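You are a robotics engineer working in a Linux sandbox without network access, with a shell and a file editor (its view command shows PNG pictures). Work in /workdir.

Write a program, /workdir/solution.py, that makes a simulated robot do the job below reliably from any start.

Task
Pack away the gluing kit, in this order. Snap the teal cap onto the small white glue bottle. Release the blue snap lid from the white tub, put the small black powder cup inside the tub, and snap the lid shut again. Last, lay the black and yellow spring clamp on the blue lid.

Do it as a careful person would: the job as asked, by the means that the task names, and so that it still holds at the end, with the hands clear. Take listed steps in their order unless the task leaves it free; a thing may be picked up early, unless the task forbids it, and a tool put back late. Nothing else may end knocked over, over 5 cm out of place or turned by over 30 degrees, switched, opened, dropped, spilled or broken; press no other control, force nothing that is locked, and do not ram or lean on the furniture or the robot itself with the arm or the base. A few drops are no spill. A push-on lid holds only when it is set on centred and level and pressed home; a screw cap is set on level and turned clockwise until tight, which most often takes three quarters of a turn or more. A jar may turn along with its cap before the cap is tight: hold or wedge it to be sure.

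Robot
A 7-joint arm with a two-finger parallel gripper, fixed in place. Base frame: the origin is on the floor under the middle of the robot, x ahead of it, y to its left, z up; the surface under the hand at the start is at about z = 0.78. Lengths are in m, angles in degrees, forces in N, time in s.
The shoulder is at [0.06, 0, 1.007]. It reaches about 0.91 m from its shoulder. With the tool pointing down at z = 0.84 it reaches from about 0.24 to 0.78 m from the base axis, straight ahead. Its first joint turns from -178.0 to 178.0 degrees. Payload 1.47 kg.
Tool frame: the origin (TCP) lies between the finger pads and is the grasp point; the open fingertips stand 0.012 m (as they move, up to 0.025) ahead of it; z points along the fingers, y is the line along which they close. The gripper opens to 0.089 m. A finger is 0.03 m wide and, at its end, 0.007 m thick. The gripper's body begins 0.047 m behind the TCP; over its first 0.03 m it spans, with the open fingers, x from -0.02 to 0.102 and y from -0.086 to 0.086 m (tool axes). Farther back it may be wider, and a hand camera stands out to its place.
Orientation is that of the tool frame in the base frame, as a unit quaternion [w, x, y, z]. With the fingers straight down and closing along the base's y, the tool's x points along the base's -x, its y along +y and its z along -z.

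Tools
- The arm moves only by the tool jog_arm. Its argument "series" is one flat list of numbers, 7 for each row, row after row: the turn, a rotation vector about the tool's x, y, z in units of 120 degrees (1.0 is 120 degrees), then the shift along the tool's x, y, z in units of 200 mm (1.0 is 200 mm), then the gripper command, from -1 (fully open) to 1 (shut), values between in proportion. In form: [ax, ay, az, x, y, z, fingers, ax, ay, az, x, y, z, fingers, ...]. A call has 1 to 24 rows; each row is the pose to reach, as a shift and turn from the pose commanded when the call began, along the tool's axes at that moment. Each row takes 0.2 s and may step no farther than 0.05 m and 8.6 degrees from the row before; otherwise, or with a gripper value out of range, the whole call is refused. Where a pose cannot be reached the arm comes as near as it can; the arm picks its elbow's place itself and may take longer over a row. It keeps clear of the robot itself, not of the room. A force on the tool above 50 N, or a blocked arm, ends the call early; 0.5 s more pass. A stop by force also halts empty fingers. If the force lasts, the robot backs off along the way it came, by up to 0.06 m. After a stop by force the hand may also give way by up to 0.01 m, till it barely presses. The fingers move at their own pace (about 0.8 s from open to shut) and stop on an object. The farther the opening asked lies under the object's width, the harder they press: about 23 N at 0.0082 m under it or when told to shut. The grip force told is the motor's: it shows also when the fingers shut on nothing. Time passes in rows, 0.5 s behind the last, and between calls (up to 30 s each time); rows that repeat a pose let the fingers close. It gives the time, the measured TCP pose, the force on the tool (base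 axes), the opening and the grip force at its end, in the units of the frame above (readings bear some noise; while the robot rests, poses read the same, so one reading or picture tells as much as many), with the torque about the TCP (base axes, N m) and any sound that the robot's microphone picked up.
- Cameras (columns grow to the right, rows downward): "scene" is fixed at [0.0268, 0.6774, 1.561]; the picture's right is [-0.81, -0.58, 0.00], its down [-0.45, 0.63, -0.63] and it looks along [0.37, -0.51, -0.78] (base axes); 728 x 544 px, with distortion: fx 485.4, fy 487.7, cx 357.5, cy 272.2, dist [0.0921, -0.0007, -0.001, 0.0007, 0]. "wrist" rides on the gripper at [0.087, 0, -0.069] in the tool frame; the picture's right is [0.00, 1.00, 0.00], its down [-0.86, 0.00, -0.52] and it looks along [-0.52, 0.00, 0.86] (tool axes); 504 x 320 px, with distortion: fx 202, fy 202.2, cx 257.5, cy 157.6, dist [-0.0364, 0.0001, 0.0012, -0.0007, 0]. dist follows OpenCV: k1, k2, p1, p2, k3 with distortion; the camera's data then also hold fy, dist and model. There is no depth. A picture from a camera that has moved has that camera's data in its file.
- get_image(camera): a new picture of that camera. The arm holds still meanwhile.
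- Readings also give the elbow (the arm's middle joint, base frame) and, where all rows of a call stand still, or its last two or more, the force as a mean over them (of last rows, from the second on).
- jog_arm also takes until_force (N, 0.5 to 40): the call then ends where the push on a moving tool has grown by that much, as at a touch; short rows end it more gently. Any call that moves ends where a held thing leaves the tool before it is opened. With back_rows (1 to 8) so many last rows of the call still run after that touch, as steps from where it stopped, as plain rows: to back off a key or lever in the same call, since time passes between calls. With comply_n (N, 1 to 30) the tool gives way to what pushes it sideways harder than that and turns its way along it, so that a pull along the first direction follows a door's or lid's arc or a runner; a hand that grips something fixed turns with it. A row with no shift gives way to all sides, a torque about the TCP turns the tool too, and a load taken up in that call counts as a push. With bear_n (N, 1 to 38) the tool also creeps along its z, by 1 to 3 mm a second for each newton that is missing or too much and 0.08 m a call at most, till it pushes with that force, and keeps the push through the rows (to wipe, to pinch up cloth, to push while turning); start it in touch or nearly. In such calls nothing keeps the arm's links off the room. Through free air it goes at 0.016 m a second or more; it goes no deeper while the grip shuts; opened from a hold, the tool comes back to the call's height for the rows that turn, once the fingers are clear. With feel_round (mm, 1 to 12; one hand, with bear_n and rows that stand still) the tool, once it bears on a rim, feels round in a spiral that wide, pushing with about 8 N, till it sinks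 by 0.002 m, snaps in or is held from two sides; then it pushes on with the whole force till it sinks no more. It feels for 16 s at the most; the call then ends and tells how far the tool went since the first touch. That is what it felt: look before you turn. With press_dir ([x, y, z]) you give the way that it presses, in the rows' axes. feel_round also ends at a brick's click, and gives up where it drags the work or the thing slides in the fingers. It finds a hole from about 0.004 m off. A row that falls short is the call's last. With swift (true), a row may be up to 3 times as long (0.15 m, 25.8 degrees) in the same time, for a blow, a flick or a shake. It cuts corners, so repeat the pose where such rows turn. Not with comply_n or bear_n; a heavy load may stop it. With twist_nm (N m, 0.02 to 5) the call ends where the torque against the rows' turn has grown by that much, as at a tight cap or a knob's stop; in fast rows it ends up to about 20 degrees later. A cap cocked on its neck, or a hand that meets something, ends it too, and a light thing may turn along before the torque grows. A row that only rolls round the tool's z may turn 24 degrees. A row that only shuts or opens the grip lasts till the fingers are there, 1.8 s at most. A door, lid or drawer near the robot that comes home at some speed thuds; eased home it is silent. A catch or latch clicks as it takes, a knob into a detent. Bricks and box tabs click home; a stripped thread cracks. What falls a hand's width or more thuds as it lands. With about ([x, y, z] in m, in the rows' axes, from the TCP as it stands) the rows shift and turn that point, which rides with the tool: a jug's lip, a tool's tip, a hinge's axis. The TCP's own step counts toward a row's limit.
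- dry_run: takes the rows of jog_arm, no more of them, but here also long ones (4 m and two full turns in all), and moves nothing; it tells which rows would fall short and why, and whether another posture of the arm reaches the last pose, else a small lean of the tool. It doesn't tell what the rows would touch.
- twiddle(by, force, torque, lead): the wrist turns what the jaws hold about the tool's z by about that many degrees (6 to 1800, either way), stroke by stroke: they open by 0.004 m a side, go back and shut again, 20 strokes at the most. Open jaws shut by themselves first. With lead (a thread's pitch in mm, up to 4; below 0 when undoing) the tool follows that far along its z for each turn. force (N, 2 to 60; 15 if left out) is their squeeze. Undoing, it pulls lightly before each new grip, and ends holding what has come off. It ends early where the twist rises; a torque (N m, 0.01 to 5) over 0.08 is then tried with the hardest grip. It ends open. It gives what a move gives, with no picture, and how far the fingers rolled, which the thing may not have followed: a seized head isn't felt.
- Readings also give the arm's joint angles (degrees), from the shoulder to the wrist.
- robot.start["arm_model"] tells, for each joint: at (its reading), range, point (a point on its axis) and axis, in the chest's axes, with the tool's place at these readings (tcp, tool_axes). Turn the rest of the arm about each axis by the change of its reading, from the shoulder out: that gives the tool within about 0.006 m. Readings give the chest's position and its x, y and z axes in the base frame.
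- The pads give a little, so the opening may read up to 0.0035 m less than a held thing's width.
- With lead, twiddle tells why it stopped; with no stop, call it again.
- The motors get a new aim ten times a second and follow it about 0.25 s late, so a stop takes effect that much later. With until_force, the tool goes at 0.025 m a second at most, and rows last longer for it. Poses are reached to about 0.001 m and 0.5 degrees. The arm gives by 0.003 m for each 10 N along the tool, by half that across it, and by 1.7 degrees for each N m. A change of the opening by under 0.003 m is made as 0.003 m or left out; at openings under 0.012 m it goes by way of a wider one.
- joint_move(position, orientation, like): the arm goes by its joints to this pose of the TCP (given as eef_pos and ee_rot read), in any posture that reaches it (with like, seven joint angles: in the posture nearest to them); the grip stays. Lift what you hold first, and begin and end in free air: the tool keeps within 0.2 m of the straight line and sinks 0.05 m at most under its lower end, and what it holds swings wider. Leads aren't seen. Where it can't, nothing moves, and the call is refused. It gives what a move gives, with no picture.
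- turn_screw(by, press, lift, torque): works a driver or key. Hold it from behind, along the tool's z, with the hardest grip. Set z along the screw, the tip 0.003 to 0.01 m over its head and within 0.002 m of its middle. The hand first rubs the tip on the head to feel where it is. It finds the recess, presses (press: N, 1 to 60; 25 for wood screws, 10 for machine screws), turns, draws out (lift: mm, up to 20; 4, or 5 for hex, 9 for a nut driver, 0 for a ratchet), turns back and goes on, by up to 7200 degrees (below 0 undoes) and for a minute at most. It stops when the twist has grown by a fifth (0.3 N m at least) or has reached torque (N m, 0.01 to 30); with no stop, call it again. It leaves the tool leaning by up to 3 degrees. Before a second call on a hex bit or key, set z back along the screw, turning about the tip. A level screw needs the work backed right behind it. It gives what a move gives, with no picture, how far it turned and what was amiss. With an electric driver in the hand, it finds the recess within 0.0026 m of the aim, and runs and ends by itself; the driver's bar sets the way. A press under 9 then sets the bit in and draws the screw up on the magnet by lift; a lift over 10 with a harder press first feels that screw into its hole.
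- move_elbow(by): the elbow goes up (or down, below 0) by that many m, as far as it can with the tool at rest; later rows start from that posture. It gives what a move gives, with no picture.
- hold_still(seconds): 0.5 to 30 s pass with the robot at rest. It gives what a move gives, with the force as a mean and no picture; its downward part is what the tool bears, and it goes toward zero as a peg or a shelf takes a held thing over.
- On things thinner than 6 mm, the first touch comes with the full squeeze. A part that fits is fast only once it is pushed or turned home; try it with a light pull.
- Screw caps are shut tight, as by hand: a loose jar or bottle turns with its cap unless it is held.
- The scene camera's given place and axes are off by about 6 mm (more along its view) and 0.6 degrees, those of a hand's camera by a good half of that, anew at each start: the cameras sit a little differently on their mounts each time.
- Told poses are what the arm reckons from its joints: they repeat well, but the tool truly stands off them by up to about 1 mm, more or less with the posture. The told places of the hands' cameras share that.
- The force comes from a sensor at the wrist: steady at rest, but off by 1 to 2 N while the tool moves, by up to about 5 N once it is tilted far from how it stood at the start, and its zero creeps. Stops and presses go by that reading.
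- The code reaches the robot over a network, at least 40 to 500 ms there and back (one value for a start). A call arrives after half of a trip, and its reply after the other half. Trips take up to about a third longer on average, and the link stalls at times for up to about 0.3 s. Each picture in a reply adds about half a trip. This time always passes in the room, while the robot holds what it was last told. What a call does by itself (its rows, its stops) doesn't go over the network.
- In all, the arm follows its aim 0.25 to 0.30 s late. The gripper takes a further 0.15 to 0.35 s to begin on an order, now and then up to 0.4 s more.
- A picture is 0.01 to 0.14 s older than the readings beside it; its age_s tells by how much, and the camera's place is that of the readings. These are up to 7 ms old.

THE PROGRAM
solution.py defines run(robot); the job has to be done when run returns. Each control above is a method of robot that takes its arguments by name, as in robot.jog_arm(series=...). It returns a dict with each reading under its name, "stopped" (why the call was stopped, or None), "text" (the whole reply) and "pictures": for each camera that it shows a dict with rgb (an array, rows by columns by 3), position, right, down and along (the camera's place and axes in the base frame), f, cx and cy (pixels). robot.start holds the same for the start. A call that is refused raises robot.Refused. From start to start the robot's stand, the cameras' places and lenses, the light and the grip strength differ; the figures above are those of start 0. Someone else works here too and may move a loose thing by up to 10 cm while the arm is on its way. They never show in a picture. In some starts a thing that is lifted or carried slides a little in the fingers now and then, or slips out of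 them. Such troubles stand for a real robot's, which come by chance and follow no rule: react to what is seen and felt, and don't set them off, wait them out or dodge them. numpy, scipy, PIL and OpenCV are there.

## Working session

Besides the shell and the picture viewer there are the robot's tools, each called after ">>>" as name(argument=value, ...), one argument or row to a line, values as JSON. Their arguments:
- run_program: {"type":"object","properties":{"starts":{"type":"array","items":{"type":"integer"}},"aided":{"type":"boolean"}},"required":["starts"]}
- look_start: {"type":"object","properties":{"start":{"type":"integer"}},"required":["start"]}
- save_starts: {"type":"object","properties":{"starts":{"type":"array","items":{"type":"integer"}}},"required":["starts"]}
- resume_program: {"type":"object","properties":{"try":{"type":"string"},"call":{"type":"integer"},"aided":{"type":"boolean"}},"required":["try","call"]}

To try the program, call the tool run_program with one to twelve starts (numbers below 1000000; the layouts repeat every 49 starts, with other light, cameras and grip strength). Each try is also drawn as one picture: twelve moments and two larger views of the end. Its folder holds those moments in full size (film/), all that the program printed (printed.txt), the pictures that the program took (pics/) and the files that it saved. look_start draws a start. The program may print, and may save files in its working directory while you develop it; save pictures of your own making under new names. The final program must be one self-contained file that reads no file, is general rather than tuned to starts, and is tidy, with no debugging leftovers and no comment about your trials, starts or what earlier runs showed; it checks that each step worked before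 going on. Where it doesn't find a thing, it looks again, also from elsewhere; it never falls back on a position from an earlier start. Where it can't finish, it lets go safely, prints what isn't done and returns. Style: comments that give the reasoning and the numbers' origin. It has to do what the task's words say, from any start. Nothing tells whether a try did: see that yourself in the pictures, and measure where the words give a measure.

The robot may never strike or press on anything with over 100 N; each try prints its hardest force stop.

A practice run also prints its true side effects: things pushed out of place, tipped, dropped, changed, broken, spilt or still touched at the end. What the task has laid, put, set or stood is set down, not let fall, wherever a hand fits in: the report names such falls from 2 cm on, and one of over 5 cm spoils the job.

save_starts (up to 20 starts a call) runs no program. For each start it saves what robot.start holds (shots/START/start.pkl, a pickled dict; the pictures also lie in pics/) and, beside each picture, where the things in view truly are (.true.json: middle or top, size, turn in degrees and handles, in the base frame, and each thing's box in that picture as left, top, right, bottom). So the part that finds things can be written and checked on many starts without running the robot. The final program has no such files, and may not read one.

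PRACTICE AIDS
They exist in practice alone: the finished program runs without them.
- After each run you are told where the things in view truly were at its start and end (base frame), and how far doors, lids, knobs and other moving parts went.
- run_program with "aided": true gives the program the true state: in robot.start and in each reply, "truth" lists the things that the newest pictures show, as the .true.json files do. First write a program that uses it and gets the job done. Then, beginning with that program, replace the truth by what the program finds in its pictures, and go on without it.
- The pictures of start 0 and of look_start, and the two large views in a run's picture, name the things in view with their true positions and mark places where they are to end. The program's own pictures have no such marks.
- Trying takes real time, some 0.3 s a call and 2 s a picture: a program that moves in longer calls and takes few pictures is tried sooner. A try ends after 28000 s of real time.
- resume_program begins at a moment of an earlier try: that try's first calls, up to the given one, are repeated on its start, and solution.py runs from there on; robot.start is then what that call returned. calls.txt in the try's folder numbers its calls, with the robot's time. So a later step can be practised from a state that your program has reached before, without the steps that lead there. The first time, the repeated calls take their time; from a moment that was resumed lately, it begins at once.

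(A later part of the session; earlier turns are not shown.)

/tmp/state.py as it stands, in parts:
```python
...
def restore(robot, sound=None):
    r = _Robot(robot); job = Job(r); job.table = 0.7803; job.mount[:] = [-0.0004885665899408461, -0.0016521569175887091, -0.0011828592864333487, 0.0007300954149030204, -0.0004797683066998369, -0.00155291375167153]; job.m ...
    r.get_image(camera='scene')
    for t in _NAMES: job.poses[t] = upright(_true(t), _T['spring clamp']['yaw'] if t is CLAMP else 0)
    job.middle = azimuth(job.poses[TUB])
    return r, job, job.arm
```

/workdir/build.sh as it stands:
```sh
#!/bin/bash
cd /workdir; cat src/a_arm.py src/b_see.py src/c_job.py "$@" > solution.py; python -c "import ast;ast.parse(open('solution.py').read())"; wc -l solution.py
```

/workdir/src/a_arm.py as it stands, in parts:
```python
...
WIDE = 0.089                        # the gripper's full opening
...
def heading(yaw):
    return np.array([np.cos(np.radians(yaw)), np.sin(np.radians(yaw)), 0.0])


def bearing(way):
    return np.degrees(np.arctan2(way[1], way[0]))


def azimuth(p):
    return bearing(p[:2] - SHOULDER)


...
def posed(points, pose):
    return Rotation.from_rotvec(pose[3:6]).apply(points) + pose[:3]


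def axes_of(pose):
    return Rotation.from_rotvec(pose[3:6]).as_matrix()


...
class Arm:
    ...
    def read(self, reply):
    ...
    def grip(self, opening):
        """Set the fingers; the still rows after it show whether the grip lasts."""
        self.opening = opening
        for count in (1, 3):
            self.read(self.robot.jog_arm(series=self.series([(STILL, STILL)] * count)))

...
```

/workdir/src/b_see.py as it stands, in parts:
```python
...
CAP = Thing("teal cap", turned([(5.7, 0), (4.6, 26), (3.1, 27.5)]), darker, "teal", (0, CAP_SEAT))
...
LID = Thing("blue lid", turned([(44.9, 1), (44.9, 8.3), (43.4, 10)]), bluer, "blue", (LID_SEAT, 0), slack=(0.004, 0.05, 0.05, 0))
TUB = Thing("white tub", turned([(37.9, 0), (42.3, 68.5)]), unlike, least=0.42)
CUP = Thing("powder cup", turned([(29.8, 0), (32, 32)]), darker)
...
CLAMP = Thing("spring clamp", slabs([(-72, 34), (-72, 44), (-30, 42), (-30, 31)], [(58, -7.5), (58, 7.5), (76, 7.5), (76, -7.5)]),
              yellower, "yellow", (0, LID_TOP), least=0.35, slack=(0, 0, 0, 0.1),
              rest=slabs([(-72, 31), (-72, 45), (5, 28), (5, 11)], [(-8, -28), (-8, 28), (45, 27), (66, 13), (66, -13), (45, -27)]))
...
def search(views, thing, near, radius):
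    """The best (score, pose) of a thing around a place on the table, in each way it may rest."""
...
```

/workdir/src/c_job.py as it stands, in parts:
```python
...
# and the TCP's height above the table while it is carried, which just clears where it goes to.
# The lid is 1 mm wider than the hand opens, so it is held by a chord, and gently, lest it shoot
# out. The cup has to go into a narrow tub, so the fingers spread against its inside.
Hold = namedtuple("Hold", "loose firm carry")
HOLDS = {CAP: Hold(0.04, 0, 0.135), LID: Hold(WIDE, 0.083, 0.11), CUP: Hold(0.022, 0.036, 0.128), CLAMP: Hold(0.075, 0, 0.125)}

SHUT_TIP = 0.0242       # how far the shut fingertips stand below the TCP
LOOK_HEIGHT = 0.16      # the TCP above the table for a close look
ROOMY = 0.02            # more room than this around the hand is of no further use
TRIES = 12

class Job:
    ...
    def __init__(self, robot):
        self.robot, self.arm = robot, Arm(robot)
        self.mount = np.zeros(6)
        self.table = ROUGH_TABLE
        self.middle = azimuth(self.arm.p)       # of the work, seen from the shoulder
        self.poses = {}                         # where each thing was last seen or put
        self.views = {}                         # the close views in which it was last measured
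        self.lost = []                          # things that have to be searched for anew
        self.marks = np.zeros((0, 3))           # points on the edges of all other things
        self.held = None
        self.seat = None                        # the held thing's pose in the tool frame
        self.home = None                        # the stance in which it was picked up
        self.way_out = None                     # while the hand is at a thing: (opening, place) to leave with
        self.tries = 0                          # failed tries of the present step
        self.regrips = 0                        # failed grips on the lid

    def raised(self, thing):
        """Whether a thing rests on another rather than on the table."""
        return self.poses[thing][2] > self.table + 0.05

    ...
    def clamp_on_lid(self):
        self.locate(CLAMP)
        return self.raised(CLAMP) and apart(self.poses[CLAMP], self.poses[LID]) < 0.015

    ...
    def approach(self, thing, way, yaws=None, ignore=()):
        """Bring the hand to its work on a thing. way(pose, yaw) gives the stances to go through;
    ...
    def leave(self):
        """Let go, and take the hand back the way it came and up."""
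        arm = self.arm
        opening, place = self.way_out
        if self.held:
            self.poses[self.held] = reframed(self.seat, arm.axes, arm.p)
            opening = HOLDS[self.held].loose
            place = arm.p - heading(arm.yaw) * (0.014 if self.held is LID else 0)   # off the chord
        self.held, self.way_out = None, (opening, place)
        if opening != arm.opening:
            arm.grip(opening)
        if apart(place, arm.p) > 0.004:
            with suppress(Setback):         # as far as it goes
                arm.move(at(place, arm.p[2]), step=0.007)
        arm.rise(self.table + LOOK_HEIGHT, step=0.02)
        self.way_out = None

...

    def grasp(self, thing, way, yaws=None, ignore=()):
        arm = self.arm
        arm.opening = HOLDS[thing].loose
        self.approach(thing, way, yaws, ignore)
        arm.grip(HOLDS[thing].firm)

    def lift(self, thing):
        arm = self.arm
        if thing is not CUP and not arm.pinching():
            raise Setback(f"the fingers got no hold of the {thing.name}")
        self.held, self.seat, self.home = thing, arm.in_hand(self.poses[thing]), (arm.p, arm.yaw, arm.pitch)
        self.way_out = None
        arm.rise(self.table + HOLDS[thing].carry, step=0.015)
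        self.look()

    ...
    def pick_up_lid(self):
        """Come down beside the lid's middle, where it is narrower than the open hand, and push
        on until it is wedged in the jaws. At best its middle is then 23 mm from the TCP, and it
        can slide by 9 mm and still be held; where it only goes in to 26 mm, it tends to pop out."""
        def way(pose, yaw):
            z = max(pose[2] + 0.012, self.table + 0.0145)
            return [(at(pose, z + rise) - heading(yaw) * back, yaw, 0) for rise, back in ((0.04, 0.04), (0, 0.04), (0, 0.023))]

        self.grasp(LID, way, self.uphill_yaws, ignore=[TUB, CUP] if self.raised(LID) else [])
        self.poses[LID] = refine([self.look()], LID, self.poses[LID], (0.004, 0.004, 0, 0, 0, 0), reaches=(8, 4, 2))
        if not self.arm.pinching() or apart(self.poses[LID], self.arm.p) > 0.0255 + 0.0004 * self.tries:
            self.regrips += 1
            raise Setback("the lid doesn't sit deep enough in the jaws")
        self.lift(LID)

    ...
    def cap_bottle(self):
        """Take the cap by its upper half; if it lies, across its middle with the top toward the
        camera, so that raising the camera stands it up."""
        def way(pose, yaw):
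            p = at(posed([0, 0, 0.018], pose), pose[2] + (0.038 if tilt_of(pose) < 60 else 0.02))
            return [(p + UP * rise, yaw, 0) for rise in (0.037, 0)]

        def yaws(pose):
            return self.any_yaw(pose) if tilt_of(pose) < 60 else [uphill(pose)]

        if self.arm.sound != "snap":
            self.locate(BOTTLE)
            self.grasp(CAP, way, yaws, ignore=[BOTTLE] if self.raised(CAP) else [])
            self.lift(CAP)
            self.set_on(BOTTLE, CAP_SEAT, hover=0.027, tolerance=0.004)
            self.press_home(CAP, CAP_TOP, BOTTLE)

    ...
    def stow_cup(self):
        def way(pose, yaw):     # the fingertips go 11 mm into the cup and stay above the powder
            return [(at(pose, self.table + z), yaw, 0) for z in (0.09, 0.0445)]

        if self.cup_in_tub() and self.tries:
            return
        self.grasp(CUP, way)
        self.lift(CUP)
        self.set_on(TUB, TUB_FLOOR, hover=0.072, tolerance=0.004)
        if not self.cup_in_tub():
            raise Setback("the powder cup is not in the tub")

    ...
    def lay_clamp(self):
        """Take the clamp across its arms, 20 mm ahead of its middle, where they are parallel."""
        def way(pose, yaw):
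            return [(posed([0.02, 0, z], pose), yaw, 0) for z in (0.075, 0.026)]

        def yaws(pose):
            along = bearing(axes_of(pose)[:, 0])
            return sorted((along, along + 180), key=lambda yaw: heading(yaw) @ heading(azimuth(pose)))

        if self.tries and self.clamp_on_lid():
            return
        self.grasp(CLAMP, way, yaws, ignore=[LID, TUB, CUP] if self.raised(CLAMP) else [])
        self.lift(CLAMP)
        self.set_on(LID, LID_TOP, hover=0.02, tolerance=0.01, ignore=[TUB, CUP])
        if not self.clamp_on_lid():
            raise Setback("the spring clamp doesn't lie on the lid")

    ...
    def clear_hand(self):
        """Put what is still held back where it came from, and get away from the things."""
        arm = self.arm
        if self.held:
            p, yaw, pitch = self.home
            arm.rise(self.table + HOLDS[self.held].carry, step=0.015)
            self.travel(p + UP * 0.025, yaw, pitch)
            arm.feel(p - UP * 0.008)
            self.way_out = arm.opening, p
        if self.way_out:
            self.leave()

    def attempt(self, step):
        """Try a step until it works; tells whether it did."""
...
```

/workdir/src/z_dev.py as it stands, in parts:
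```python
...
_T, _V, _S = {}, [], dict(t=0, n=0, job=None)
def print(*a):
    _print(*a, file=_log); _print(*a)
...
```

>>> resume_program(
  try="061_start45",
  call=264,
  aided=true,
)

```text
start 45: the program ran to its end; ended at 896 s after 351 calls; force stops 0; side effects: clamp was dropped, not set down; picture: runs/063_start45/film.png
truly, at the start (base frame, m): instant glue bottle middle [0.679, 0.099, 0.823], turned -45.0 degrees; soda tub middle [0.438, 0.226, 0.815], turned -45.0 degrees; small powder cup middle [0.544, 0.333, 0.796], turned -45.0 degrees; spring clamp middle [0.285, 0.495, 0.792], turned -45.0 degrees; tub lid middle [0.438, 0.226, 0.848], turned -45.0 degrees; pipe lamp body middle [0.494, 0.508, 0.836], turned -69.0 degrees; marked pipe middle [0.276, 0.672, 0.848], turned -45.0 degrees; pipe cradle middle [0.276, 0.672, 0.798], turned -45.0 degrees
truly, at the end (base frame, m): instant glue bottle middle [0.679, 0.099, 0.823], turned -45.0 degrees; soda tub middle [0.441, 0.211, 0.815], turned -42.0 degrees; spring clamp middle [0.337, 0.285, 0.792], turned 58.0 degrees; tub lid middle [0.441, 0.211, 0.848], turned 47.0 degrees; pipe lamp body middle [0.494, 0.508, 0.836], turned -69.0 degrees; glue cap middle [0.608, 0.029, 0.794], turned -45.0 degrees; marked pipe middle [0.276, 0.672, 0.848], turned -45.0 degrees
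truly, parts that move: test lamp switch turns from -12 (shut) to 12 (open) degrees: -12 at the start, -12 to -12 on the way, -12 at the end
DROP off 110 -> {'centre': [0.393, 0.323, 0.792], 'yaw': 71.0, 'tilt': 178} {'centre': [0.433, 0.221, 0.815], 'yaw': -43.0, 'tilt': 0}
Setback: test drop
RESULT True {'centre': [0.453, 0.212, 0.865], 'yaw': 66.0, 'tilt': 177} {'centre': [0.433, 0.221, 0.848], 'yaw': 47.0, 'tilt': 0}
DROP off 35 -> {'centre': [0.3, 0.292, 0.792], 'yaw': 47.0, 'tilt': 2} {'centre': [0.434, 0.22, 0.815], 'yaw': -43.0, 'tilt': 0}
Setback: test drop
RESULT True {'centre': [0.415, 0.231, 0.865], 'yaw': 68.0, 'tilt': 2} {'centre': [0.434, 0.22, 0.848], 'yaw': 47.0, 'tilt': 0}
Setback: the held thing slipped out of the fingers
RESULT True {'centre': [0.456, 0.212, 0.865], 'yaw': 67.0, 'tilt': 177} {'centre': [0.434, 0.22, 0.848], 'yaw': 47.0, 'tilt': 0}
DROP off 37 -> {'centre': [0.337, 0.285, 0.792], 'yaw': 58.0, 'tilt': 2} {'centre': [0.435, 0.219, 0.815], 'yaw': -42.0, 'tilt': 0}
Setback: test drop
Setback: the hand met something on its way
Setback: the hand met something on its way
Setback: the hand met something on its way
Setback: the hand met something on its way
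RESULT False {'centre': [0.337, 0.285, 0.792], 'yaw': 58.0, 'tilt': 2} {'centre': [0.441, 0.211, 0.848], 'yaw': 47.0, 'tilt': 0}
```

```bash
cd /workdir && cat runs/063_start45/log.txt | cut -c1-220 | sed -e 's/leave .*amp \[/leave amp [/' | sed -n '/DROP off 35/,$p' | grep -v "search\|confirm" | head -70; cat runs/063_start45/printed.txt | tail -5
```

```text
DROP off 35 -> {'centre': [0.3, 0.292, 0.792], 'yaw': 47.0, 'tilt': 2} {'centre': [0.434, 0.22, 0.815], 'yaw': -43.0, 'tilt': 0}
 571.8 #115   ! approach Slip('test drop') p [0.4139 0.274  0.2997] yaw 270(232) pitch -0.2 w 0.0888 f 0
Setback: test drop
 571.8 #115 leave amp [0.3, 0.292, 0.792] t2 lid [0.434, 0.22, 0.848] t0 cap [0.608, 0.029, 0.794] t0
 602.3 #135 approach spring clamp err [ 0.1 -1.2  0.3] tilt 2 | p [0.33   0.2909 0.0261] yaw 228(181) pitch 0.4 w 0.0748 f 0
 605.7 #137 grip 0 -> w 0.0584 f 27.6
 608.1 #139 check_grip spring clamp seat [-20.4  -0.4  26.5] pitch 0.6 err [-1.1 -0.2  0.4] tilt 1
 611.8 #142 check_grip spring clamp seat [-24.4   0.9  29.5] pitch 0.4 err [-4.2 -3.3 -2.9] tilt 1
 614.5 #144 check_grip spring clamp seat [-24.4   0.9  29.5] pitch 0.4 err [-4.6 -3.4 -3.5] tilt 2
 621.3 #150 check_grip spring clamp seat [-24.4   0.9  29.5] pitch 0.4 err [-1.2 -5.1 -3.1] tilt 1
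 625.0 #153 check_grip spring clamp seat [-24.4   0.9  29.5] pitch 0.4 err [-3.6 -3.6 -3.2] tilt 1
 627.6 #155 check_grip spring clamp seat [-24.4   0.9  29.5] pitch 0.4 err [-4.2 -3.5 -3.1] tilt 1
 632.3 #159 check_grip spring clamp seat [-24.4   0.9  29.5] pitch 0.4 err [-0.2 -2.3 -2.8] tilt 3
 635.5 #162 check_grip spring clamp seat [-24.4   0.9  29.5] pitch 0.4 err [-1.2 -1.8 -2.2] tilt 3
 638.1 #164 check_grip spring clamp seat [-24.4   0.9  29.5] pitch 0.4 err [-1.4 -1.9 -2.1] tilt 3
 642.9 #168 check_grip spring clamp seat [-24.4   0.9  29.5] pitch 0.4 err [-0.3 -2.4 -3.3] tilt 3
 647.9 #172 approach blue lid err [0.7 0.3 0. ] tilt 0 | p [0.4439 0.243  0.1164] yaw 248(215) pitch 0.5 w 0.0580 f 27
 652.4 #174 touch the spring clamp off -3.8 mm
 655.1 #176 grip 0.075 -> w 0.0748 f 0.0
 656.8 #177 leave amp [0.415, 0.231, 0.865] t2 lid [0.434, 0.22, 0.848] t0 cap [0.608, 0.029, 0.794] t0
RESULT True {'centre': [0.415, 0.231, 0.865], 'yaw': 68.0, 'tilt': 2} {'centre': [0.434, 0.22, 0.848], 'yaw': 47.0, 'tilt': 0}
 673.3 #191 approach spring clamp err [ 0.9 -1.1  0.3] tilt 2 | p [0.4443 0.2401 0.099 ] yaw 249(217) pitch 0.2 w 0.0748 f 0
 676.5 #193 grip 0 -> w 0.0584 f 28.0
 677.8 #195 check_grip spring clamp seat [-19.9  -0.8  26.4] pitch 0.2 err [-1.   0.6  0.9] tilt 2
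 679.9 #197 SOUND ['stopped in row 5: the held thing left the tool; the commanded pose is now the measured one'] stopped in row 5: the held thing left the tool; the commanded pose is now the measured one
 679.9 #197   ! approach Slip('the held thing slipped out of the fingers') p [0.4036 0.311  0.125 ] yaw 239(197) pitch 0.5 w 0.0071 f 0
Setback: the held thing slipped out of the fingers
 681.2 #198 leave amp [0.377, 0.302, 0.792] t178 lid [0.434, 0.22, 0.848] t0 cap [0.608, 0.029, 0.794] t0
 704.5 #216 approach spring clamp err [-32.7  27.6   0.3] tilt 178 | p [0.374  0.3303 0.0253] yaw 229(182) pitch 0.2 w 0.0748 f 0
 707.6 #218 grip 0 -> w 0.0584 f 27.7
 709.8 #220 check_grip spring clamp seat [-20.3   0.2  25.8] pitch 0.2 err [-32.7  28.2  -0.3] tilt 179
 712.7 #223 check_grip spring clamp seat [-20.3   0.2  25.8] pitch 0.2 err [-23.3  37.1  -0.4] tilt 178
 715.4 #225 check_grip spring clamp seat [-20.3   0.2  25.8] pitch 0.2 err [-22.9  36.6  -0.5] tilt 178
 720.2 #229 check_grip spring clamp seat [-20.3   0.2  25.8] pitch 0.2 err [-39.8  15.7   0.2] tilt 179
 724.0 #232 approach blue lid err [ 0.9 -0.6 -0.4] tilt 0 | p [0.4427 0.2381 0.1127] yaw 248(216) pitch 0.4 w 0.0584 f 28
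 728.0 #234 touch the spring clamp off 0.0 mm
 730.6 #236 grip 0.075 -> w 0.0752 f 0.0
 732.3 #237 leave amp [0.456, 0.212, 0.865] t177 lid [0.434, 0.22, 0.848] t0 cap [0.608, 0.029, 0.794] t0
RESULT True {'centre': [0.456, 0.212, 0.865], 'yaw': 67.0, 'tilt': 177} {'centre': [0.434, 0.22, 0.848], 'yaw': 47.0, 'tilt': 0}
 748.3 #251 approach spring clamp err [-39.8  16.6   0.3] tilt 177 | p [0.4441 0.2388 0.0989] yaw 248(216) pitch -0.2 w 0.0752 f 0
 751.4 #253 grip 0 -> w 0.0584 f 27.8
 752.6 #255 check_grip spring clamp seat [-20.4  -0.1  26.3] pitch -0.2 err [-40.1  17.   -0.2] tilt 178
 757.0 #259 grip 0.089 -> w 0.0888 f 0.2
DROP off 37 -> {'centre': [0.337, 0.285, 0.792], 'yaw': 58.0, 'tilt': 2} {'centre': [0.435, 0.219, 0.815], 'yaw': -42.0, 'tilt': 0}
 761.3 #263   ! approach Slip('test drop') p [0.4223 0.2787 0.3003] yaw 257(219) pitch -0.2 w 0.0888 f 0
Setback: test drop
 761.3 #263 leave amp [0.337, 0.285, 0.792] t2 lid [0.435, 0.219, 0.848] t0 cap [0.608, 0.029, 0.794] t0
 793.8 #283   ! approach Setback('the hand met something on its way') p [0.3663 0.2886 0.0488] yaw 58(15) pitch -0.4 w 0.0748 f 0
Setback: the hand met something on its way
 795.9 #284 leave amp [0.337, 0.285, 0.792] t2 lid [0.437, 0.217, 0.848] t0 cap [0.608, 0.029, 0.794] t0
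 844.5 #317   ! approach Setback('the hand met something on its way') p [0.3659 0.2879 0.0431] yaw 238(195) pitch -0.2 w 0.0752 f 0
Setback: the hand met something on its way
 846.6 #318 leave amp [0.337, 0.285, 0.792] t2 lid [0.439, 0.214, 0.848] t0 cap [0.608, 0.029, 0.794] t0
 868.1 #333   ! approach Setback('the hand met something on its way') p [0.3666 0.2881 0.0414] yaw 58(15) pitch 0.0 w 0.0752 f 0
Setback: the hand met something on its way
 870.3 #334 leave amp [0.337, 0.285, 0.792] t2 lid [0.44, 0.213, 0.848] t0 cap [0.608, 0.029, 0.794] t0
 892.2 #349   ! approach Setback('the hand met something on its way') p [0.3658 0.2883 0.0382] yaw 238(195) pitch -0.3 w 0.0752 f 0
Setback: the hand met something on its way
RESULT False {'centre': [0.337, 0.285, 0.792], 'yaw': 58.0, 'tilt': 2} {'centre': [0.441, 0.211, 0.848], 'yaw': 47.0, 'tilt': 0}
 894.5 #350 leave amp [0.337, 0.285, 0.792] t2 lid [0.441, 0.211, 0.848] t0 cap [0.608, 0.029, 0.794] t0
Setback: the hand met something on its way
Setback: the hand met something on its way
Setback: the hand met something on its way
Setback: the hand met something on its way
RESULT False {'centre': [0.337, 0.285, 0.792], 'yaw': 58.0, 'tilt': 2} {'centre': [0.441, 0.211, 0.848], 'yaw': 47.0, 'tilt': 0}
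```

View /workdir/runs/063_start45/film.png

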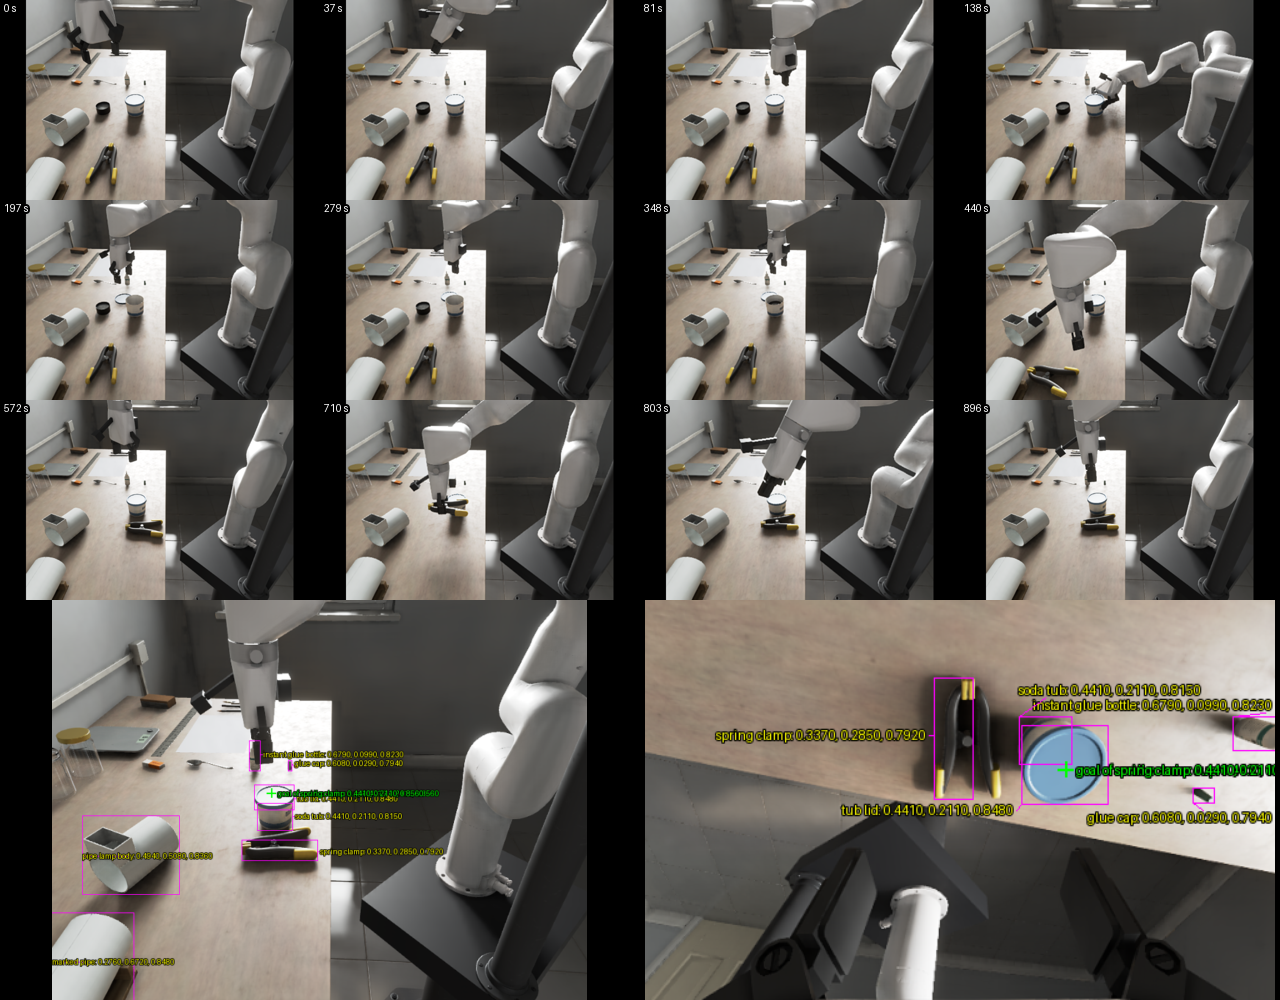

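```bash
cd /workdir && python - <<'EOF'
p='src/c_job.py'; s=open(p).read()
def rep(a,b,cnt=1):
    global s
    assert s.count(a)==cnt,(a,s.count(a))
    s=s.replace(a,b)
rep('''        self.seat = None                        # the held thing's pose in the tool frame
''','''        self.hold = None                        # how it is held
        self.seat = None                        # its pose in the tool frame
''')
rep('opening = HOLDS[self.held].loose','opening = self.hold.loose')
rep('''    def grasp(self, thing, way, yaws=None, ignore=()):
        arm = self.arm
        arm.opening = HOLDS[thing].loose
        self.approach(thing, way, yaws, ignore)
        arm.grip(HOLDS[thing].firm)
''','''    def grasp(self, thing, hold, way, yaws=None, ignore=()):
        self.hold, self.arm.opening = hold, hold.loose
        self.approach(thing, way, yaws, ignore)
        self.arm.grip(hold.firm)
''')
rep('HOLDS[thing].carry','self.hold.carry')
rep('HOLDS[self.held].carry','self.hold.carry')
rep('''# The lid is 1 mm wider than the hand opens, so it is held by a chord, and gently, lest it shoot
# out. The cup has to go into a narrow tub, so the fingers spread against its inside.
Hold = namedtuple("Hold", "loose firm carry")
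HOLDS = {CAP: Hold(0.04, 0, 0.135), LID: Hold(WIDE, 0.083, 0.11), CUP: Hold(0.022, 0.036, 0.128), CLAMP: Hold(0.075, 0, 0.125)}
''','''Hold = namedtuple("Hold", "loose firm carry")
BY_SIDES = Hold(0.04, 0, 0.135)         # the cap
BY_CHORD = Hold(WIDE, 0.083, 0.11)      # the lid, 1 mm wider than the hand opens; gently, lest it shoot out
FROM_INSIDE = Hold(0.022, 0.036, 0.128)     # the cup, which leaves no room for fingers beside it in the tub
BY_BOTH_ARMS = Hold(0.075, 0, 0.125)    # the clamp, 58 mm across
BY_ONE_ARM = Hold(0.034, 0, 0.125)      # the clamp, where it lies close to something; an arm is 16 mm across
''')
rep('self.grasp(LID, way,','self.grasp(LID, BY_CHORD, way,',2)
rep('self.grasp(CAP, way,','self.grasp(CAP, BY_SIDES, way,')
rep('self.grasp(CUP, way)','self.grasp(CUP, FROM_INSIDE, way)')
rep('''        """Take the clamp across its arms, 20 mm ahead of its middle, where they are parallel."""
        def way(pose, yaw):
            return [(posed([0.02, 0, z], pose), yaw, 0) for z in (0.075, 0.026)]

        def yaws(pose):
            along = bearing(axes_of(pose)[:, 0])
            return sorted((along, along + 180), key=lambda yaw: heading(yaw) @ heading(azimuth(pose)))

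        if self.tries and self.clamp_on_lid():
            return
        self.grasp(CLAMP, way, yaws, ignore=[LID, TUB, CUP] if self.raised(CLAMP) else [])
''','''        """Take the clamp across its arms, 20 mm ahead of its middle, where they are parallel. If
        that fails twice, take one arm behind the pivot, where each is splayed by 13 degrees."""
        hold, splays = (BY_BOTH_ARMS, [0]) if self.tries % 4 < 2 else (BY_ONE_ARM, [-13, 13])

        def yaws(pose):
            along = [bearing(axes_of(pose)[:, 0]) + splay + back for splay in splays for back in (0, 180)]
            return sorted(along, key=lambda yaw: heading(yaw) @ heading(azimuth(pose)))

        def way(pose, yaw):
            x, y, _ = heading(yaw) @ axes_of(pose)
            spot = (0.02, 0) if hold is BY_BOTH_ARMS else (-0.027, -0.027 * np.sign(x * y))
            return [(posed([*spot, z], pose), yaw, 0) for z in (0.075, 0.026)]

        self.grasp(CLAMP, hold, way, yaws, ignore=[LID, TUB, CUP] if self.raised(CLAMP) else [])
''')
open(p,'w').write(s)
EOF
cat > /tmp/exp_clamp2.py <<'EOF'

def run(robot):
    r, job, a = restore(robot, 'snap')
    job.poses[CUP] = job.poses[TUB].copy()
    for k in range(3):
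        job.tries = 2
        job.lay_clamp()
        print('RESULT', _T['spring clamp'], _T['tub lid'])
    job.attempt(job.withdraw)
EOF
./build.sh src/z_dev.py /tmp/state.py /tmp/exp_clamp2.py; grep -n "761\.\|76[0-9]\." runs/063_start45/calls.txt | head; tail -2 runs/063_start45/calls.txt
```

```text
1292 solution.py
525:525 761.3 s jog_arm
526:526 761.5 s get_image
527:527 761.8 s get_image
528:528 764.0 s jog_arm
614 894.5 s jog_arm
615 895.9 s jog_arm
```

>>> resume_program(
  try="063_start45",
  call=527,
  aided=true,
)

```text
start 45: the program ran to its end; ended at 1036 s after 200 calls; force stops 0; side effects: soda tub was pushed out of place; picture: runs/064_start45/film.png
truly, at the start (base frame, m): instant glue bottle middle [0.679, 0.099, 0.823], turned -45.0 degrees; soda tub middle [0.438, 0.226, 0.815], turned -45.0 degrees; small powder cup middle [0.544, 0.333, 0.796], turned -45.0 degrees; spring clamp middle [0.285, 0.495, 0.792], turned -45.0 degrees; tub lid middle [0.438, 0.226, 0.848], turned -45.0 degrees; pipe lamp body middle [0.494, 0.508, 0.836], turned -69.0 degrees; marked pipe middle [0.276, 0.672, 0.848], turned -45.0 degrees; pipe cradle middle [0.276, 0.672, 0.798], turned -45.0 degrees
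truly, at the end (base frame, m): instant glue bottle middle [0.679, 0.099, 0.823], turned -45.0 degrees; soda tub middle [0.501, 0.099, 0.815], turned -49.0 degrees; spring clamp middle [0.522, 0.108, 0.865], turned 103.0 degrees; tub lid middle [0.501, 0.099, 0.848], turned 41.0 degrees; glue cap middle [0.608, 0.029, 0.794], turned -45.0 degrees; teaspoon middle [0.774, 0.188, 0.787], turned 37.0 degrees
RESULT {'centre': [0.523, 0.102, 0.865], 'yaw': 102.0, 'tilt': 177} {'centre': [0.499, 0.099, 0.848], 'yaw': 41.0, 'tilt': 0}
RESULT {'centre': [0.522, 0.105, 0.865], 'yaw': 103.0, 'tilt': 177} {'centre': [0.501, 0.1, 0.848], 'yaw': 41.0, 'tilt': 0}
RESULT {'centre': [0.522, 0.108, 0.865], 'yaw': 103.0, 'tilt': 178} {'centre': [0.501, 0.099, 0.848], 'yaw': 41.0, 'tilt': 0}
```

```bash
cd /workdir && cat runs/064_start45/log.txt | cut -c1-240 | sed -e 's/leave tle.*tub \[/leave tub [/' | head -60; head -60 runs/064_start45/calls.log | cut -c1-150
```

```text
 766.8 #6   search spring clamp v2 score 0.46 [0.361 0.318 0.78  0.    0.    0.85 ] err [-32.1  28.8   0.3] tilt 178 0.1s
 770.1 #10   search spring clamp v4 score 0.52 [0.36  0.317 0.78  0.    0.    0.846] err [-33.3  27.4   0.3] tilt 178 0.1s
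 777.1 #14   confirm spring clamp edged 0.54 seen 0.89 rel 1.00 err [-33.3  27.2   0.3] tilt 178
 781.9 #16 approach spring clamp err [-33.3  27.2   0.3] tilt 178 | p [0.3224 0.3148 0.0254] yaw 216(165) pitch 0.1 w 0.0336 f 0
 784.8 #18 grip 0 -> w 0.0155 f 27.7
 787.0 #20 check_grip spring clamp seat [31.7 20.7 25.4] pitch 0.1 err [-34.   26.5  -0.1] tilt 178
 791.1 #23 check_grip spring clamp seat [31.7 20.7 25.4] pitch 0.1 err [-20.8  38.3  -0.5] tilt 178
 793.7 #25 check_grip spring clamp seat [31.7 20.7 25.4] pitch 0.1 err [-20.4  37.9  -0.5] tilt 178
 793.7 #25   search blue lid v8 score 0.80 [ 0.5    0.099  0.843 -0.001 -0.001  0.   ] err [0.1 0.1 0.4] tilt 0 0.8s
 799.6 #29 check_grip spring clamp seat [31.7 20.7 25.4] pitch 0.1 err [-40.8 -11.6   2.4] tilt 173
 799.6 #29   confirm blue lid edged 0.98 seen 0.10 rel 0.93 err [0.1 0.1 0.4] tilt 0
 802.3 #31 approach blue lid err [0.1 0.1 0.4] tilt 0 | p [0.4796 0.0671 0.1132] yaw 270(261) pitch 0.3 w 0.0160 f 28
 805.5 #33 touch the spring clamp off 5.4 mm
 808.2 #35 grip 0.034 -> w 0.0336 f 0.1
 809.8 #36 leave tub [0.499, 0.099, 0.815] t0 cup [0.544, 0.333, 0.796] t0 amp [0.523, 0.102, 0.865] t177 lid [0.499, 0.099, 0.848] t0 cap [0.608, 0.029, 0.794] t0
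 814.6 #40   search spring clamp v11 score 0.05 [ 0.538  0.121  0.853  0.     0.    -1.363] err [-6.4 14.4  0.3] tilt 177 0.2s
 819.4 #45   search spring clamp v13 score 0.02 [0.502 0.096 0.853 0.    0.    1.792] err [-42.8 -10.2   0.3] tilt 177 0.1s
 825.6 #49   search spring clamp v15 score 0.48 [0.502 0.096 0.853 0.    0.    1.786] err [-42.4 -10.7   0.3] tilt 177 0.1s
 833.7 #54   search spring clamp v17 score 0.45 [0.502 0.098 0.853 0.    0.    1.792] err [-42.5  -9.    0.3] tilt 177 0.1s
RESULT {'centre': [0.523, 0.102, 0.865], 'yaw': 102.0, 'tilt': 177} {'centre': [0.499, 0.099, 0.848], 'yaw': 41.0, 'tilt': 0}
 839.6 #58   search spring clamp v19 score 0.09 [ 0.538  0.122  0.853  0.     0.    -1.359] err [-6.6 15.   0.3] tilt 177 0.1s
 845.0 #63   search spring clamp v21 score 0.11 [0.497 0.096 0.853 0.    0.    1.735] err [-47.1 -11.1   0.3] tilt 177 0.1s
 850.9 #67   search spring clamp v23 score 0.51 [0.502 0.096 0.853 0.    0.    1.787] err [-42.  -10.9   0.3] tilt 177 0.1s
 860.0 #73   search spring clamp v25 score 0.40 [0.503 0.096 0.853 0.    0.    1.779] err [-41.2 -10.8   0.3] tilt 177 0.2s
 863.8 #77   confirm spring clamp edged 0.50 seen 0.88 rel 0.92 err [-41.8 -11.1   0.3] tilt 177
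 869.7 #80 approach spring clamp err [-41.8 -11.1   0.3] tilt 177 | p [0.4827 0.0638 0.0987] yaw 269(260) pitch -0.1 w 0.0336 f 0
 872.4 #82 grip 0 -> w 0.0155 f 28.1
 873.7 #84 check_grip spring clamp seat [32.5 19.4 25.6] pitch 0.1 err [-42.7  -9.6  -0. ] tilt 177
 878.2 #87 check_grip spring clamp seat [32.5 19.4 25.6] pitch 0.1 err [-19.6  39.1  -0.2] tilt 177
 881.0 #89 check_grip spring clamp seat [32.5 19.4 25.6] pitch 0.1 err [-20.3  39.9  -0.4] tilt 177
 881.0 #89   search blue lid v29 score 0.80 [0.5   0.099 0.843 0.    0.004 0.   ] err [ 1.  -0.4  0.3] tilt 0 0.8s
 887.0 #93 check_grip spring clamp seat [32.5 19.4 25.6] pitch 0.1 err [-42.5 -10.5   0.3] tilt 179
 887.0 #93   confirm blue lid edged 0.98 seen 0.06 rel 0.74 err [ 0.9 -0.4  0.3] tilt 0
 891.5 #96 check_grip spring clamp seat [32.5 19.4 25.6] pitch 0.1 err [-20.4  38.6   0.1] tilt 179
 894.0 #98 check_grip spring clamp seat [32.5 19.4 25.6] pitch 0.1 err [-20.4  39.    0.1] tilt 179
 894.0 #98   search blue lid v32 score 0.81 [ 0.5    0.099  0.843 -0.003  0.003  0.   ] err [ 1.  -0.3  0.3] tilt 0 0.8s
 899.9 #102 check_grip spring clamp seat [32.5 19.4 25.6] pitch 0.1 err [-43.  -10.9   0.8] tilt 179
 899.9 #102   confirm blue lid edged 0.99 seen 0.05 rel 0.71 err [ 1.  -0.4  0.2] tilt 0
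 904.4 #105 check_grip spring clamp seat [32.5 19.4 25.6] pitch 0.1 err [-20.3  38.9   1. ] tilt 179
 907.0 #107 check_grip spring clamp seat [32.5 19.4 25.6] pitch 0.1 err [-20.3  38.9   0.9] tilt 179
 907.0 #107   search blue lid v35 score 0.80 [ 0.5    0.099  0.844 -0.007  0.003  0.   ] err [ 1.3 -0.4  0.7] tilt 0 0.7s
 912.9 #111 check_grip spring clamp seat [32.5 19.4 25.6] pitch 0.1 err [-43.  -12.   -0.1] tilt 179
 912.9 #111   confirm blue lid edged 0.94 seen 0.08 rel 0.84 err [ 1.2 -0.4  0.7] tilt 0
 915.5 #113 approach blue lid err [ 1.2 -0.4  0.7] tilt 0 | p [0.4804 0.0664 0.1129] yaw 270(261) pitch 0.1 w 0.0155 f 28
 919.5 #115 touch the spring clamp off 0.3 mm
 922.0 #117 grip 0.034 -> w 0.0336 f 0.0
 923.7 #118 leave tub [0.501, 0.1, 0.815] t0 cup [0.544, 0.333, 0.796] t0 amp [0.522, 0.105, 0.865] t177 lid [0.501, 0.1, 0.848] t0 cap [0.608, 0.029, 0.794] t0
 928.8 #122   search spring clamp v38 score 0.18 [0.496 0.099 0.853 0.    0.    1.737] err [-47.8 -10.9   0.3] tilt 177 0.1s
 933.4 #127   search spring clamp v40 score 0.11 [0.496 0.098 0.853 0.    0.    1.732] err [-47.4 -11.5   0.3] tilt 177 0.1s
 939.5 #131   search spring clamp v42 score 0.48 [0.501 0.099 0.853 0.    0.    1.796] err [-42.5 -11.2   0.3] tilt 177 0.1s
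 947.5 #136   search spring clamp v44 score 0.44 [0.501 0.1   0.853 0.    0.    1.796] err [-42.6 -10.1   0.3] tilt 177 0.1s
RESULT {'centre': [0.522, 0.105, 0.865], 'yaw': 103.0, 'tilt': 177} {'centre': [0.501, 0.1, 0.848], 'yaw': 41.0, 'tilt': 0}
 953.4 #140   search spring clamp v46 score 0.13 [ 0.537  0.12   0.853  0.     0.    -1.378] err [-6.7 10.5  0.3] tilt 177 0.1s
 958.0 #145   search spring clamp v48 score 0.02 [0.5   0.1   0.853 0.    0.    1.797] err [-43.1 -10.1   0.3] tilt 177 0.1s
 964.8 #149   search spring clamp v50 score 0.50 [0.501 0.098 0.853 0.    0.    1.793] err [-42.5 -11.5   0.3] tilt 177 0.1s
 973.0 #154   search spring clamp v52 score 0.44 [0.502 0.098 0.853 0.    0.    1.8  ] err [-41.8 -11.6   0.3] tilt 177 0.1s
 973.0 #155 dry would fall short: row 9 (row 9: joint 7 at its end (1 is at the shoulder); short by 0.002 m and 62.0 degrees; another posture of the arm reaches the last pose)
 977.0 #159   confirm spring clamp edged 0.53 seen 0.87 rel 1.00 err [-41.7 -10.1   0.3] tilt 177
 982.0 #161 approach spring clamp err [-41.7 -10.1   0.3] tilt 177 | p [0.4813 0.0668 0.0989] yaw 270(261) pitch 0.2 w 0.0336 f 0
 984.7 #163 grip 0 -> w 0.0160 f 28.3
#1 759.2 get_image 0 {} None F None w None 
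#2 761.4 jog_arm 6 {} [0.3895, 0.2329, 1.0062] F [0.7, 0.4, -0.1] w 0.0336 
#3 765.0 jog_arm 8 {'until_force': 6} [0.3894, 0.2328, 0.9405] F [0.6, 0.0, 0.2] w 0.0336 
#4 765.0 get_image 0 {} None F None w None 
#5 766.8 jog_arm 4 {} [0.3368, 0.2933, 0.9406] F [0.5, 0.0, 0.2] w 0.0336 
#6 766.8 get_image 0 {} None F None w None 
#7 768.4 jog_arm 2 {} [0.3044, 0.3163, 0.9405] F [0.5, 0.0, 0.3] w 0.0336 
#8 768.4 get_image 0 {} None F None w None 
#9 770.1 jog_arm 4 {} [0.3639, 0.2614, 0.9408] F [0.3, 0.3, 0.1] w 0.0336 
#10 770.1 get_image 0 {} None F None w None 
#11 770.1 dry_run 2 {} None F None w None 
#12 772.8 jog_arm 3 {} [0.3213, 0.3138, 0.9401] F [0.4, 0.1, 0.3] w 0.0336 
#13 777.1 jog_arm 10 {'until_force': 6} [0.3223, 0.3152, 0.8556] F [0.5, 0.4, 0.3] w 0.0336 
#14 777.1 get_image 0 {} None F None w None 
#15 778.5 jog_arm 2 {} [0.3216, 0.3143, 0.8559] F [0.7, 0.3, 0.2] w 0.0336 
#16 781.9 jog_arm 14 {'until_force': 2.5} [0.3224, 0.3148, 0.8057] F [0.5, 0.2, 0.3] w 0.0336 
#17 783.4 jog_arm 1 {} [0.3224, 0.3148, 0.8059] F [0.4, 0.3, 0.5] w 0.0155 
#18 784.8 jog_arm 3 {} [0.3224, 0.3148, 0.8059] F [0.4, 0.3, 0.5] w 0.0155 
#19 787.0 jog_arm 8 {} [0.3216, 0.3143, 0.9053] F [0.2, 0.2, -1.1] w 0.0155 
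#20 787.0 get_image 0 {} None F None w None 
#21 788.4 jog_arm 2 {} [0.3215, 0.3144, 0.9148] F [0.3, 0.2, -0.9] w 0.0155 
#22 791.1 jog_arm 10 {} [0.4822, 0.1759, 0.9159] F [0.4, 0.1, -0.8] w 0.016 
#23 791.1 get_image 0 {} None F None w None 
#24 793.7 jog_arm 8 {} [0.5187, 0.0212, 0.9149] F [0.5, 0.1, -0.8] w 0.016 
#25 793.7 get_image 0 {} None F None w None 
#26 793.7 dry_run 4 {} None F None w None 
#27 798.1 jog_arm 12 {} [0.4787, 0.068, 0.9152] F [0.4, 0.1, -0.9] w 0.016 
#28 799.6 jog_arm 3 {'until_force': 6} [0.4798, 0.0678, 0.8988] F [0.4, 0.2, -0.6] w 0.016 
#29 799.6 get_image 0 {} None F None w None 
#30 801.0 jog_arm 2 {} [0.4791, 0.0669, 0.8985] F [0.3, 0.0, -0.7] w 0.016 
#31 802.3 jog_arm 3 {'until_force': 2.5} [0.4796, 0.0671, 0.8935] F [0.5, -0.1, -0.7] w 0.016 
#32 804.3 jog_arm 14 {'until_force': 2.5} [0.4799, 0.0674, 0.8846] F [0.6, -0.5, 0.0] w 0.016 stopped in row 7: the force on the tool changed by as mu
#33 805.5 jog_arm 9 {'until_force': 3.0} [0.4801, 0.0679, 0.8842] F [0.4, -0.3, 0.0] w 0.016 stopped in row 3: the force on the tool changed by as muc
#34 807.0 jog_arm 1 {} [0.4795, 0.0673, 0.8841] F [0.4, 0.0, 0.2] w 0.0336 
#35 808.2 jog_arm 3 {} [0.4796, 0.0673, 0.8842] F [0.4, 0.1, 0.2] w 0.0336 
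#36 809.8 jog_arm 4 {} [0.4792, 0.0678, 0.9408] F [0.4, 0.1, 0.0] w 0.0336 
#37 812.8 jog_arm 12 {} [0.4715, 0.0518, 0.94] F [0.5, 0.3, 0.0] w 0.0336 
#38 812.8 get_image 0 {} None F None w None 
#39 814.6 jog_arm 4 {} [0.4524, 0.1304, 0.941] F [0.5, 0.1, 0.1] w 0.0336 
#40 814.6 get_image 0 {} None F None w None 
#41 816.5 jog_arm 4 {} [0.4522, 0.1292, 1.0403] F [0.4, 0.4, 0.1] w 0.0336 
#42 817.5 jog_arm 2 {} [0.453, 0.1301, 1.0399] F [0.5, 0.2, 0.2] w 0.0336 
#43 817.5 get_image 0 {} None F None w None 
#44 819.4 jog_arm 4 {} [0.4704, 0.0516, 1.0401] F [0.3, 0.3, 0.1] w 0.0336 
#45 819.4 get_image 0 {} None F None w None 
#46 823.9 jog_arm 16 {} [0.489, 0.0449, 1.0407] F [0.5, 0.1, 0.2] w 0.0336 
#47 823.9 get_image 0 {} None F None w None 
#48 825.6 jog_arm 3 {} [0.5565, 0.0871, 1.0405] F [0.5, 0.2, 0.3] w 0.0336 
#49 825.6 get_image 0 {} None F None w None 
#50 827.1 jog_arm 2 {} [0.5572, 0.0831, 1.0405] F [0.5, 0.2, 0.2] w 0.0336 
#51 831.9 jog_arm 12 {'until_force': 6} [0.5573, 0.084, 0.9403] F [0.3, 0.1, 0.3] w 0.0336 
#52 831.9 get_image 0 {} None F None w None 
#53 833.7 jog_arm 4 {} [0.4885, 0.0408, 0.9408] F [0.2, 0.2, 0.4] w 0.0336 
#54 833.7 get_image 0 {} None F None w None 
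#55 837.9 jog_arm 16 {} [0.4719, 0.0498, 0.9403] F [0.4, 0.2, 0.0] w 0.0336 
#56 837.9 get_image 0 {} None F None w None 
#57 839.6 jog_arm 4 {} [0.4545, 0.1287, 0.9406] F [0.5, 0.2, 0.1] w 0.0336 
#58 839.6 get_image 0 {} None F None w None 
#59 841.7 jog_arm 4 {} [0.4549, 0.1282, 1.0404] F [0.2, 0.2, -0.1] w 0.0336 
#60 842.7 jog_arm 2 {} [0.4549, 0.128, 1.0403] F [0.3, 0.1, 0.1] w 0.0336 
```

View /workdir/runs/064_start45/film.png

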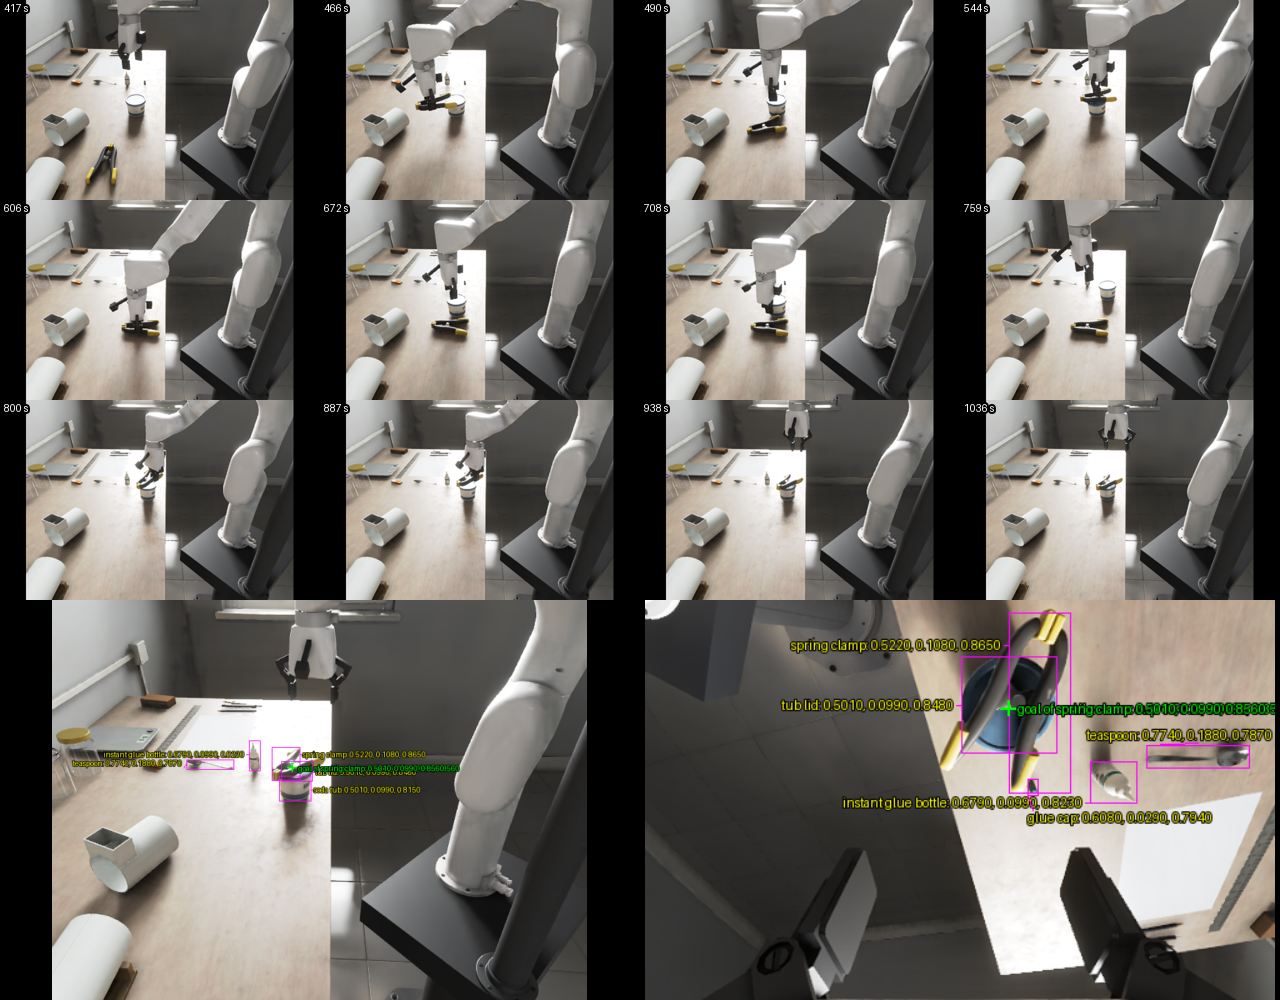

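```bash
cd /workdir && python - <<'EOF'
import glob,re,collections,numpy as np
S=collections.defaultdict(list); C=collections.defaultdict(list)
for f in sorted(glob.glob('runs/0[456]*/log.txt')):
    run=f.split('/')[1]
    if int(run[:3]) in (*range(47,58),59,60,63,64): continue
    kit=False
    for l in open(f):
        if 'find_kit table' in l: kit=True
        m=re.search(r'search (.*?) v(\d+) score (\S+)',l)
        if m and int(m[2])>0: (C if kit else S)[m[1]].append((float(m[3]),run,int(m[2])))
for D in (S,C):
    for k,v in D.items():
        v.sort(); print(k,len(v),'median %.2f'%np.median([x[0] for x in v]),v[:7])
    print()
EOF
python - <<'EOF'
import cv2,numpy as np
ims=[cv2.imread('/workdir/runs/064_start45/v%03d.png'%i) for i in (10,11,12,13,16,17)]
cv2.imwrite('/tmp/m.png',np.vstack([np.hstack(ims[i:i+2]) for i in (0,2,4)]))
EOF
```

```text
blue lid 146 median 0.85 [(0.42, '046_start70', 9), (0.46, '042_start26', 16), (0.69, '042_start22', 7), (0.76, '046_start66', 7), (0.77, '061_start47', 7), (0.77, '062_start80', 7), (0.78, '042_start26', 7)]
teal cap 75 median 0.76 [(0.61, '062_start72', 14), (0.67, '044_start11', 4), (0.68, '044_start11', 11), (0.68, '046_start67', 14), (0.69, '043_start34', 14), (0.71, '043_start35', 14), (0.71, '062_start76', 14)]
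glue bottle 75 median 0.58 [(0.47, '062_start72', 14), (0.49, '043_start29', 14), (0.49, '058_start44', 14), (0.49, '061_start48', 14), (0.5, '042_start27', 14), (0.5, '058_start48', 14), (0.5, '062_start83', 21)]
powder cup 72 median 0.84 [(0.79, '062_start72', 14), (0.8, '062_start82', 14), (0.81, '042_start20', 14), (0.81, '042_start25', 14), (0.81, '046_start66', 14), (0.81, '058_start51', 14), (0.82, '042_start21', 14)]
spring clamp 72 median 0.69 [(0.65, '046_start64', 14), (0.65, '058_start49', 14), (0.66, '042_start10', 14), (0.66, '042_start20', 14), (0.66, '061_start54', 21), (0.67, '043_start30', 14), (0.67, '043_start36', 14)]

glue bottle 52 median 0.77 [(0.67, '042_start11', 16), (0.67, '062_start73', 16), (0.68, '046_start63', 16), (0.69, '043_start34', 16), (0.7, '046_start65', 16), (0.71, '046_start60', 16), (0.71, '046_start62', 16)]
teal cap 99 median 0.68 [(0.58, '042_start13', 18), (0.58, '046_start66', 18), (0.59, '043_start34', 18), (0.62, '042_start20', 18), (0.62, '043_start34', 23), (0.62, '046_start67', 18), (0.63, '043_start35', 18)]
blue lid 611 median 0.86 [(0.22, '058_start45', 70), (0.27, '058_start45', 61), (0.29, '058_start51', 63), (0.31, '058_start51', 71), (0.33, '058_start45', 51), (0.33, '058_start45', 63), (0.35, '058_start51', 112)]
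white tub 174 median 0.84 [(0.74, '058_start44', 49), (0.75, '058_start40', 93), (0.75, '058_start46', 60), (0.75, '062_start75', 57), (0.76, '046_start68', 57), (0.76, '046_start71', 84), (0.76, '061_start53', 57)]
powder cup 71 median 0.76 [(0.7, '058_start46', 26), (0.71, '042_start27', 40), (0.72, '058_start51', 26), (0.72, '062_start83', 43), (0.73, '058_start48', 26), (0.73, '062_start72', 36), (0.74, '043_start28', 44)]
spring clamp 102 median 0.51 [(0.38, '062_start80', 57), (0.39, '046_start68', 68), (0.4, '042_start10', 67), (0.4, '046_start61', 57), (0.4, '062_start82', 62), (0.41, '046_start62', 62), (0.41, '062_start78', 65)]
```

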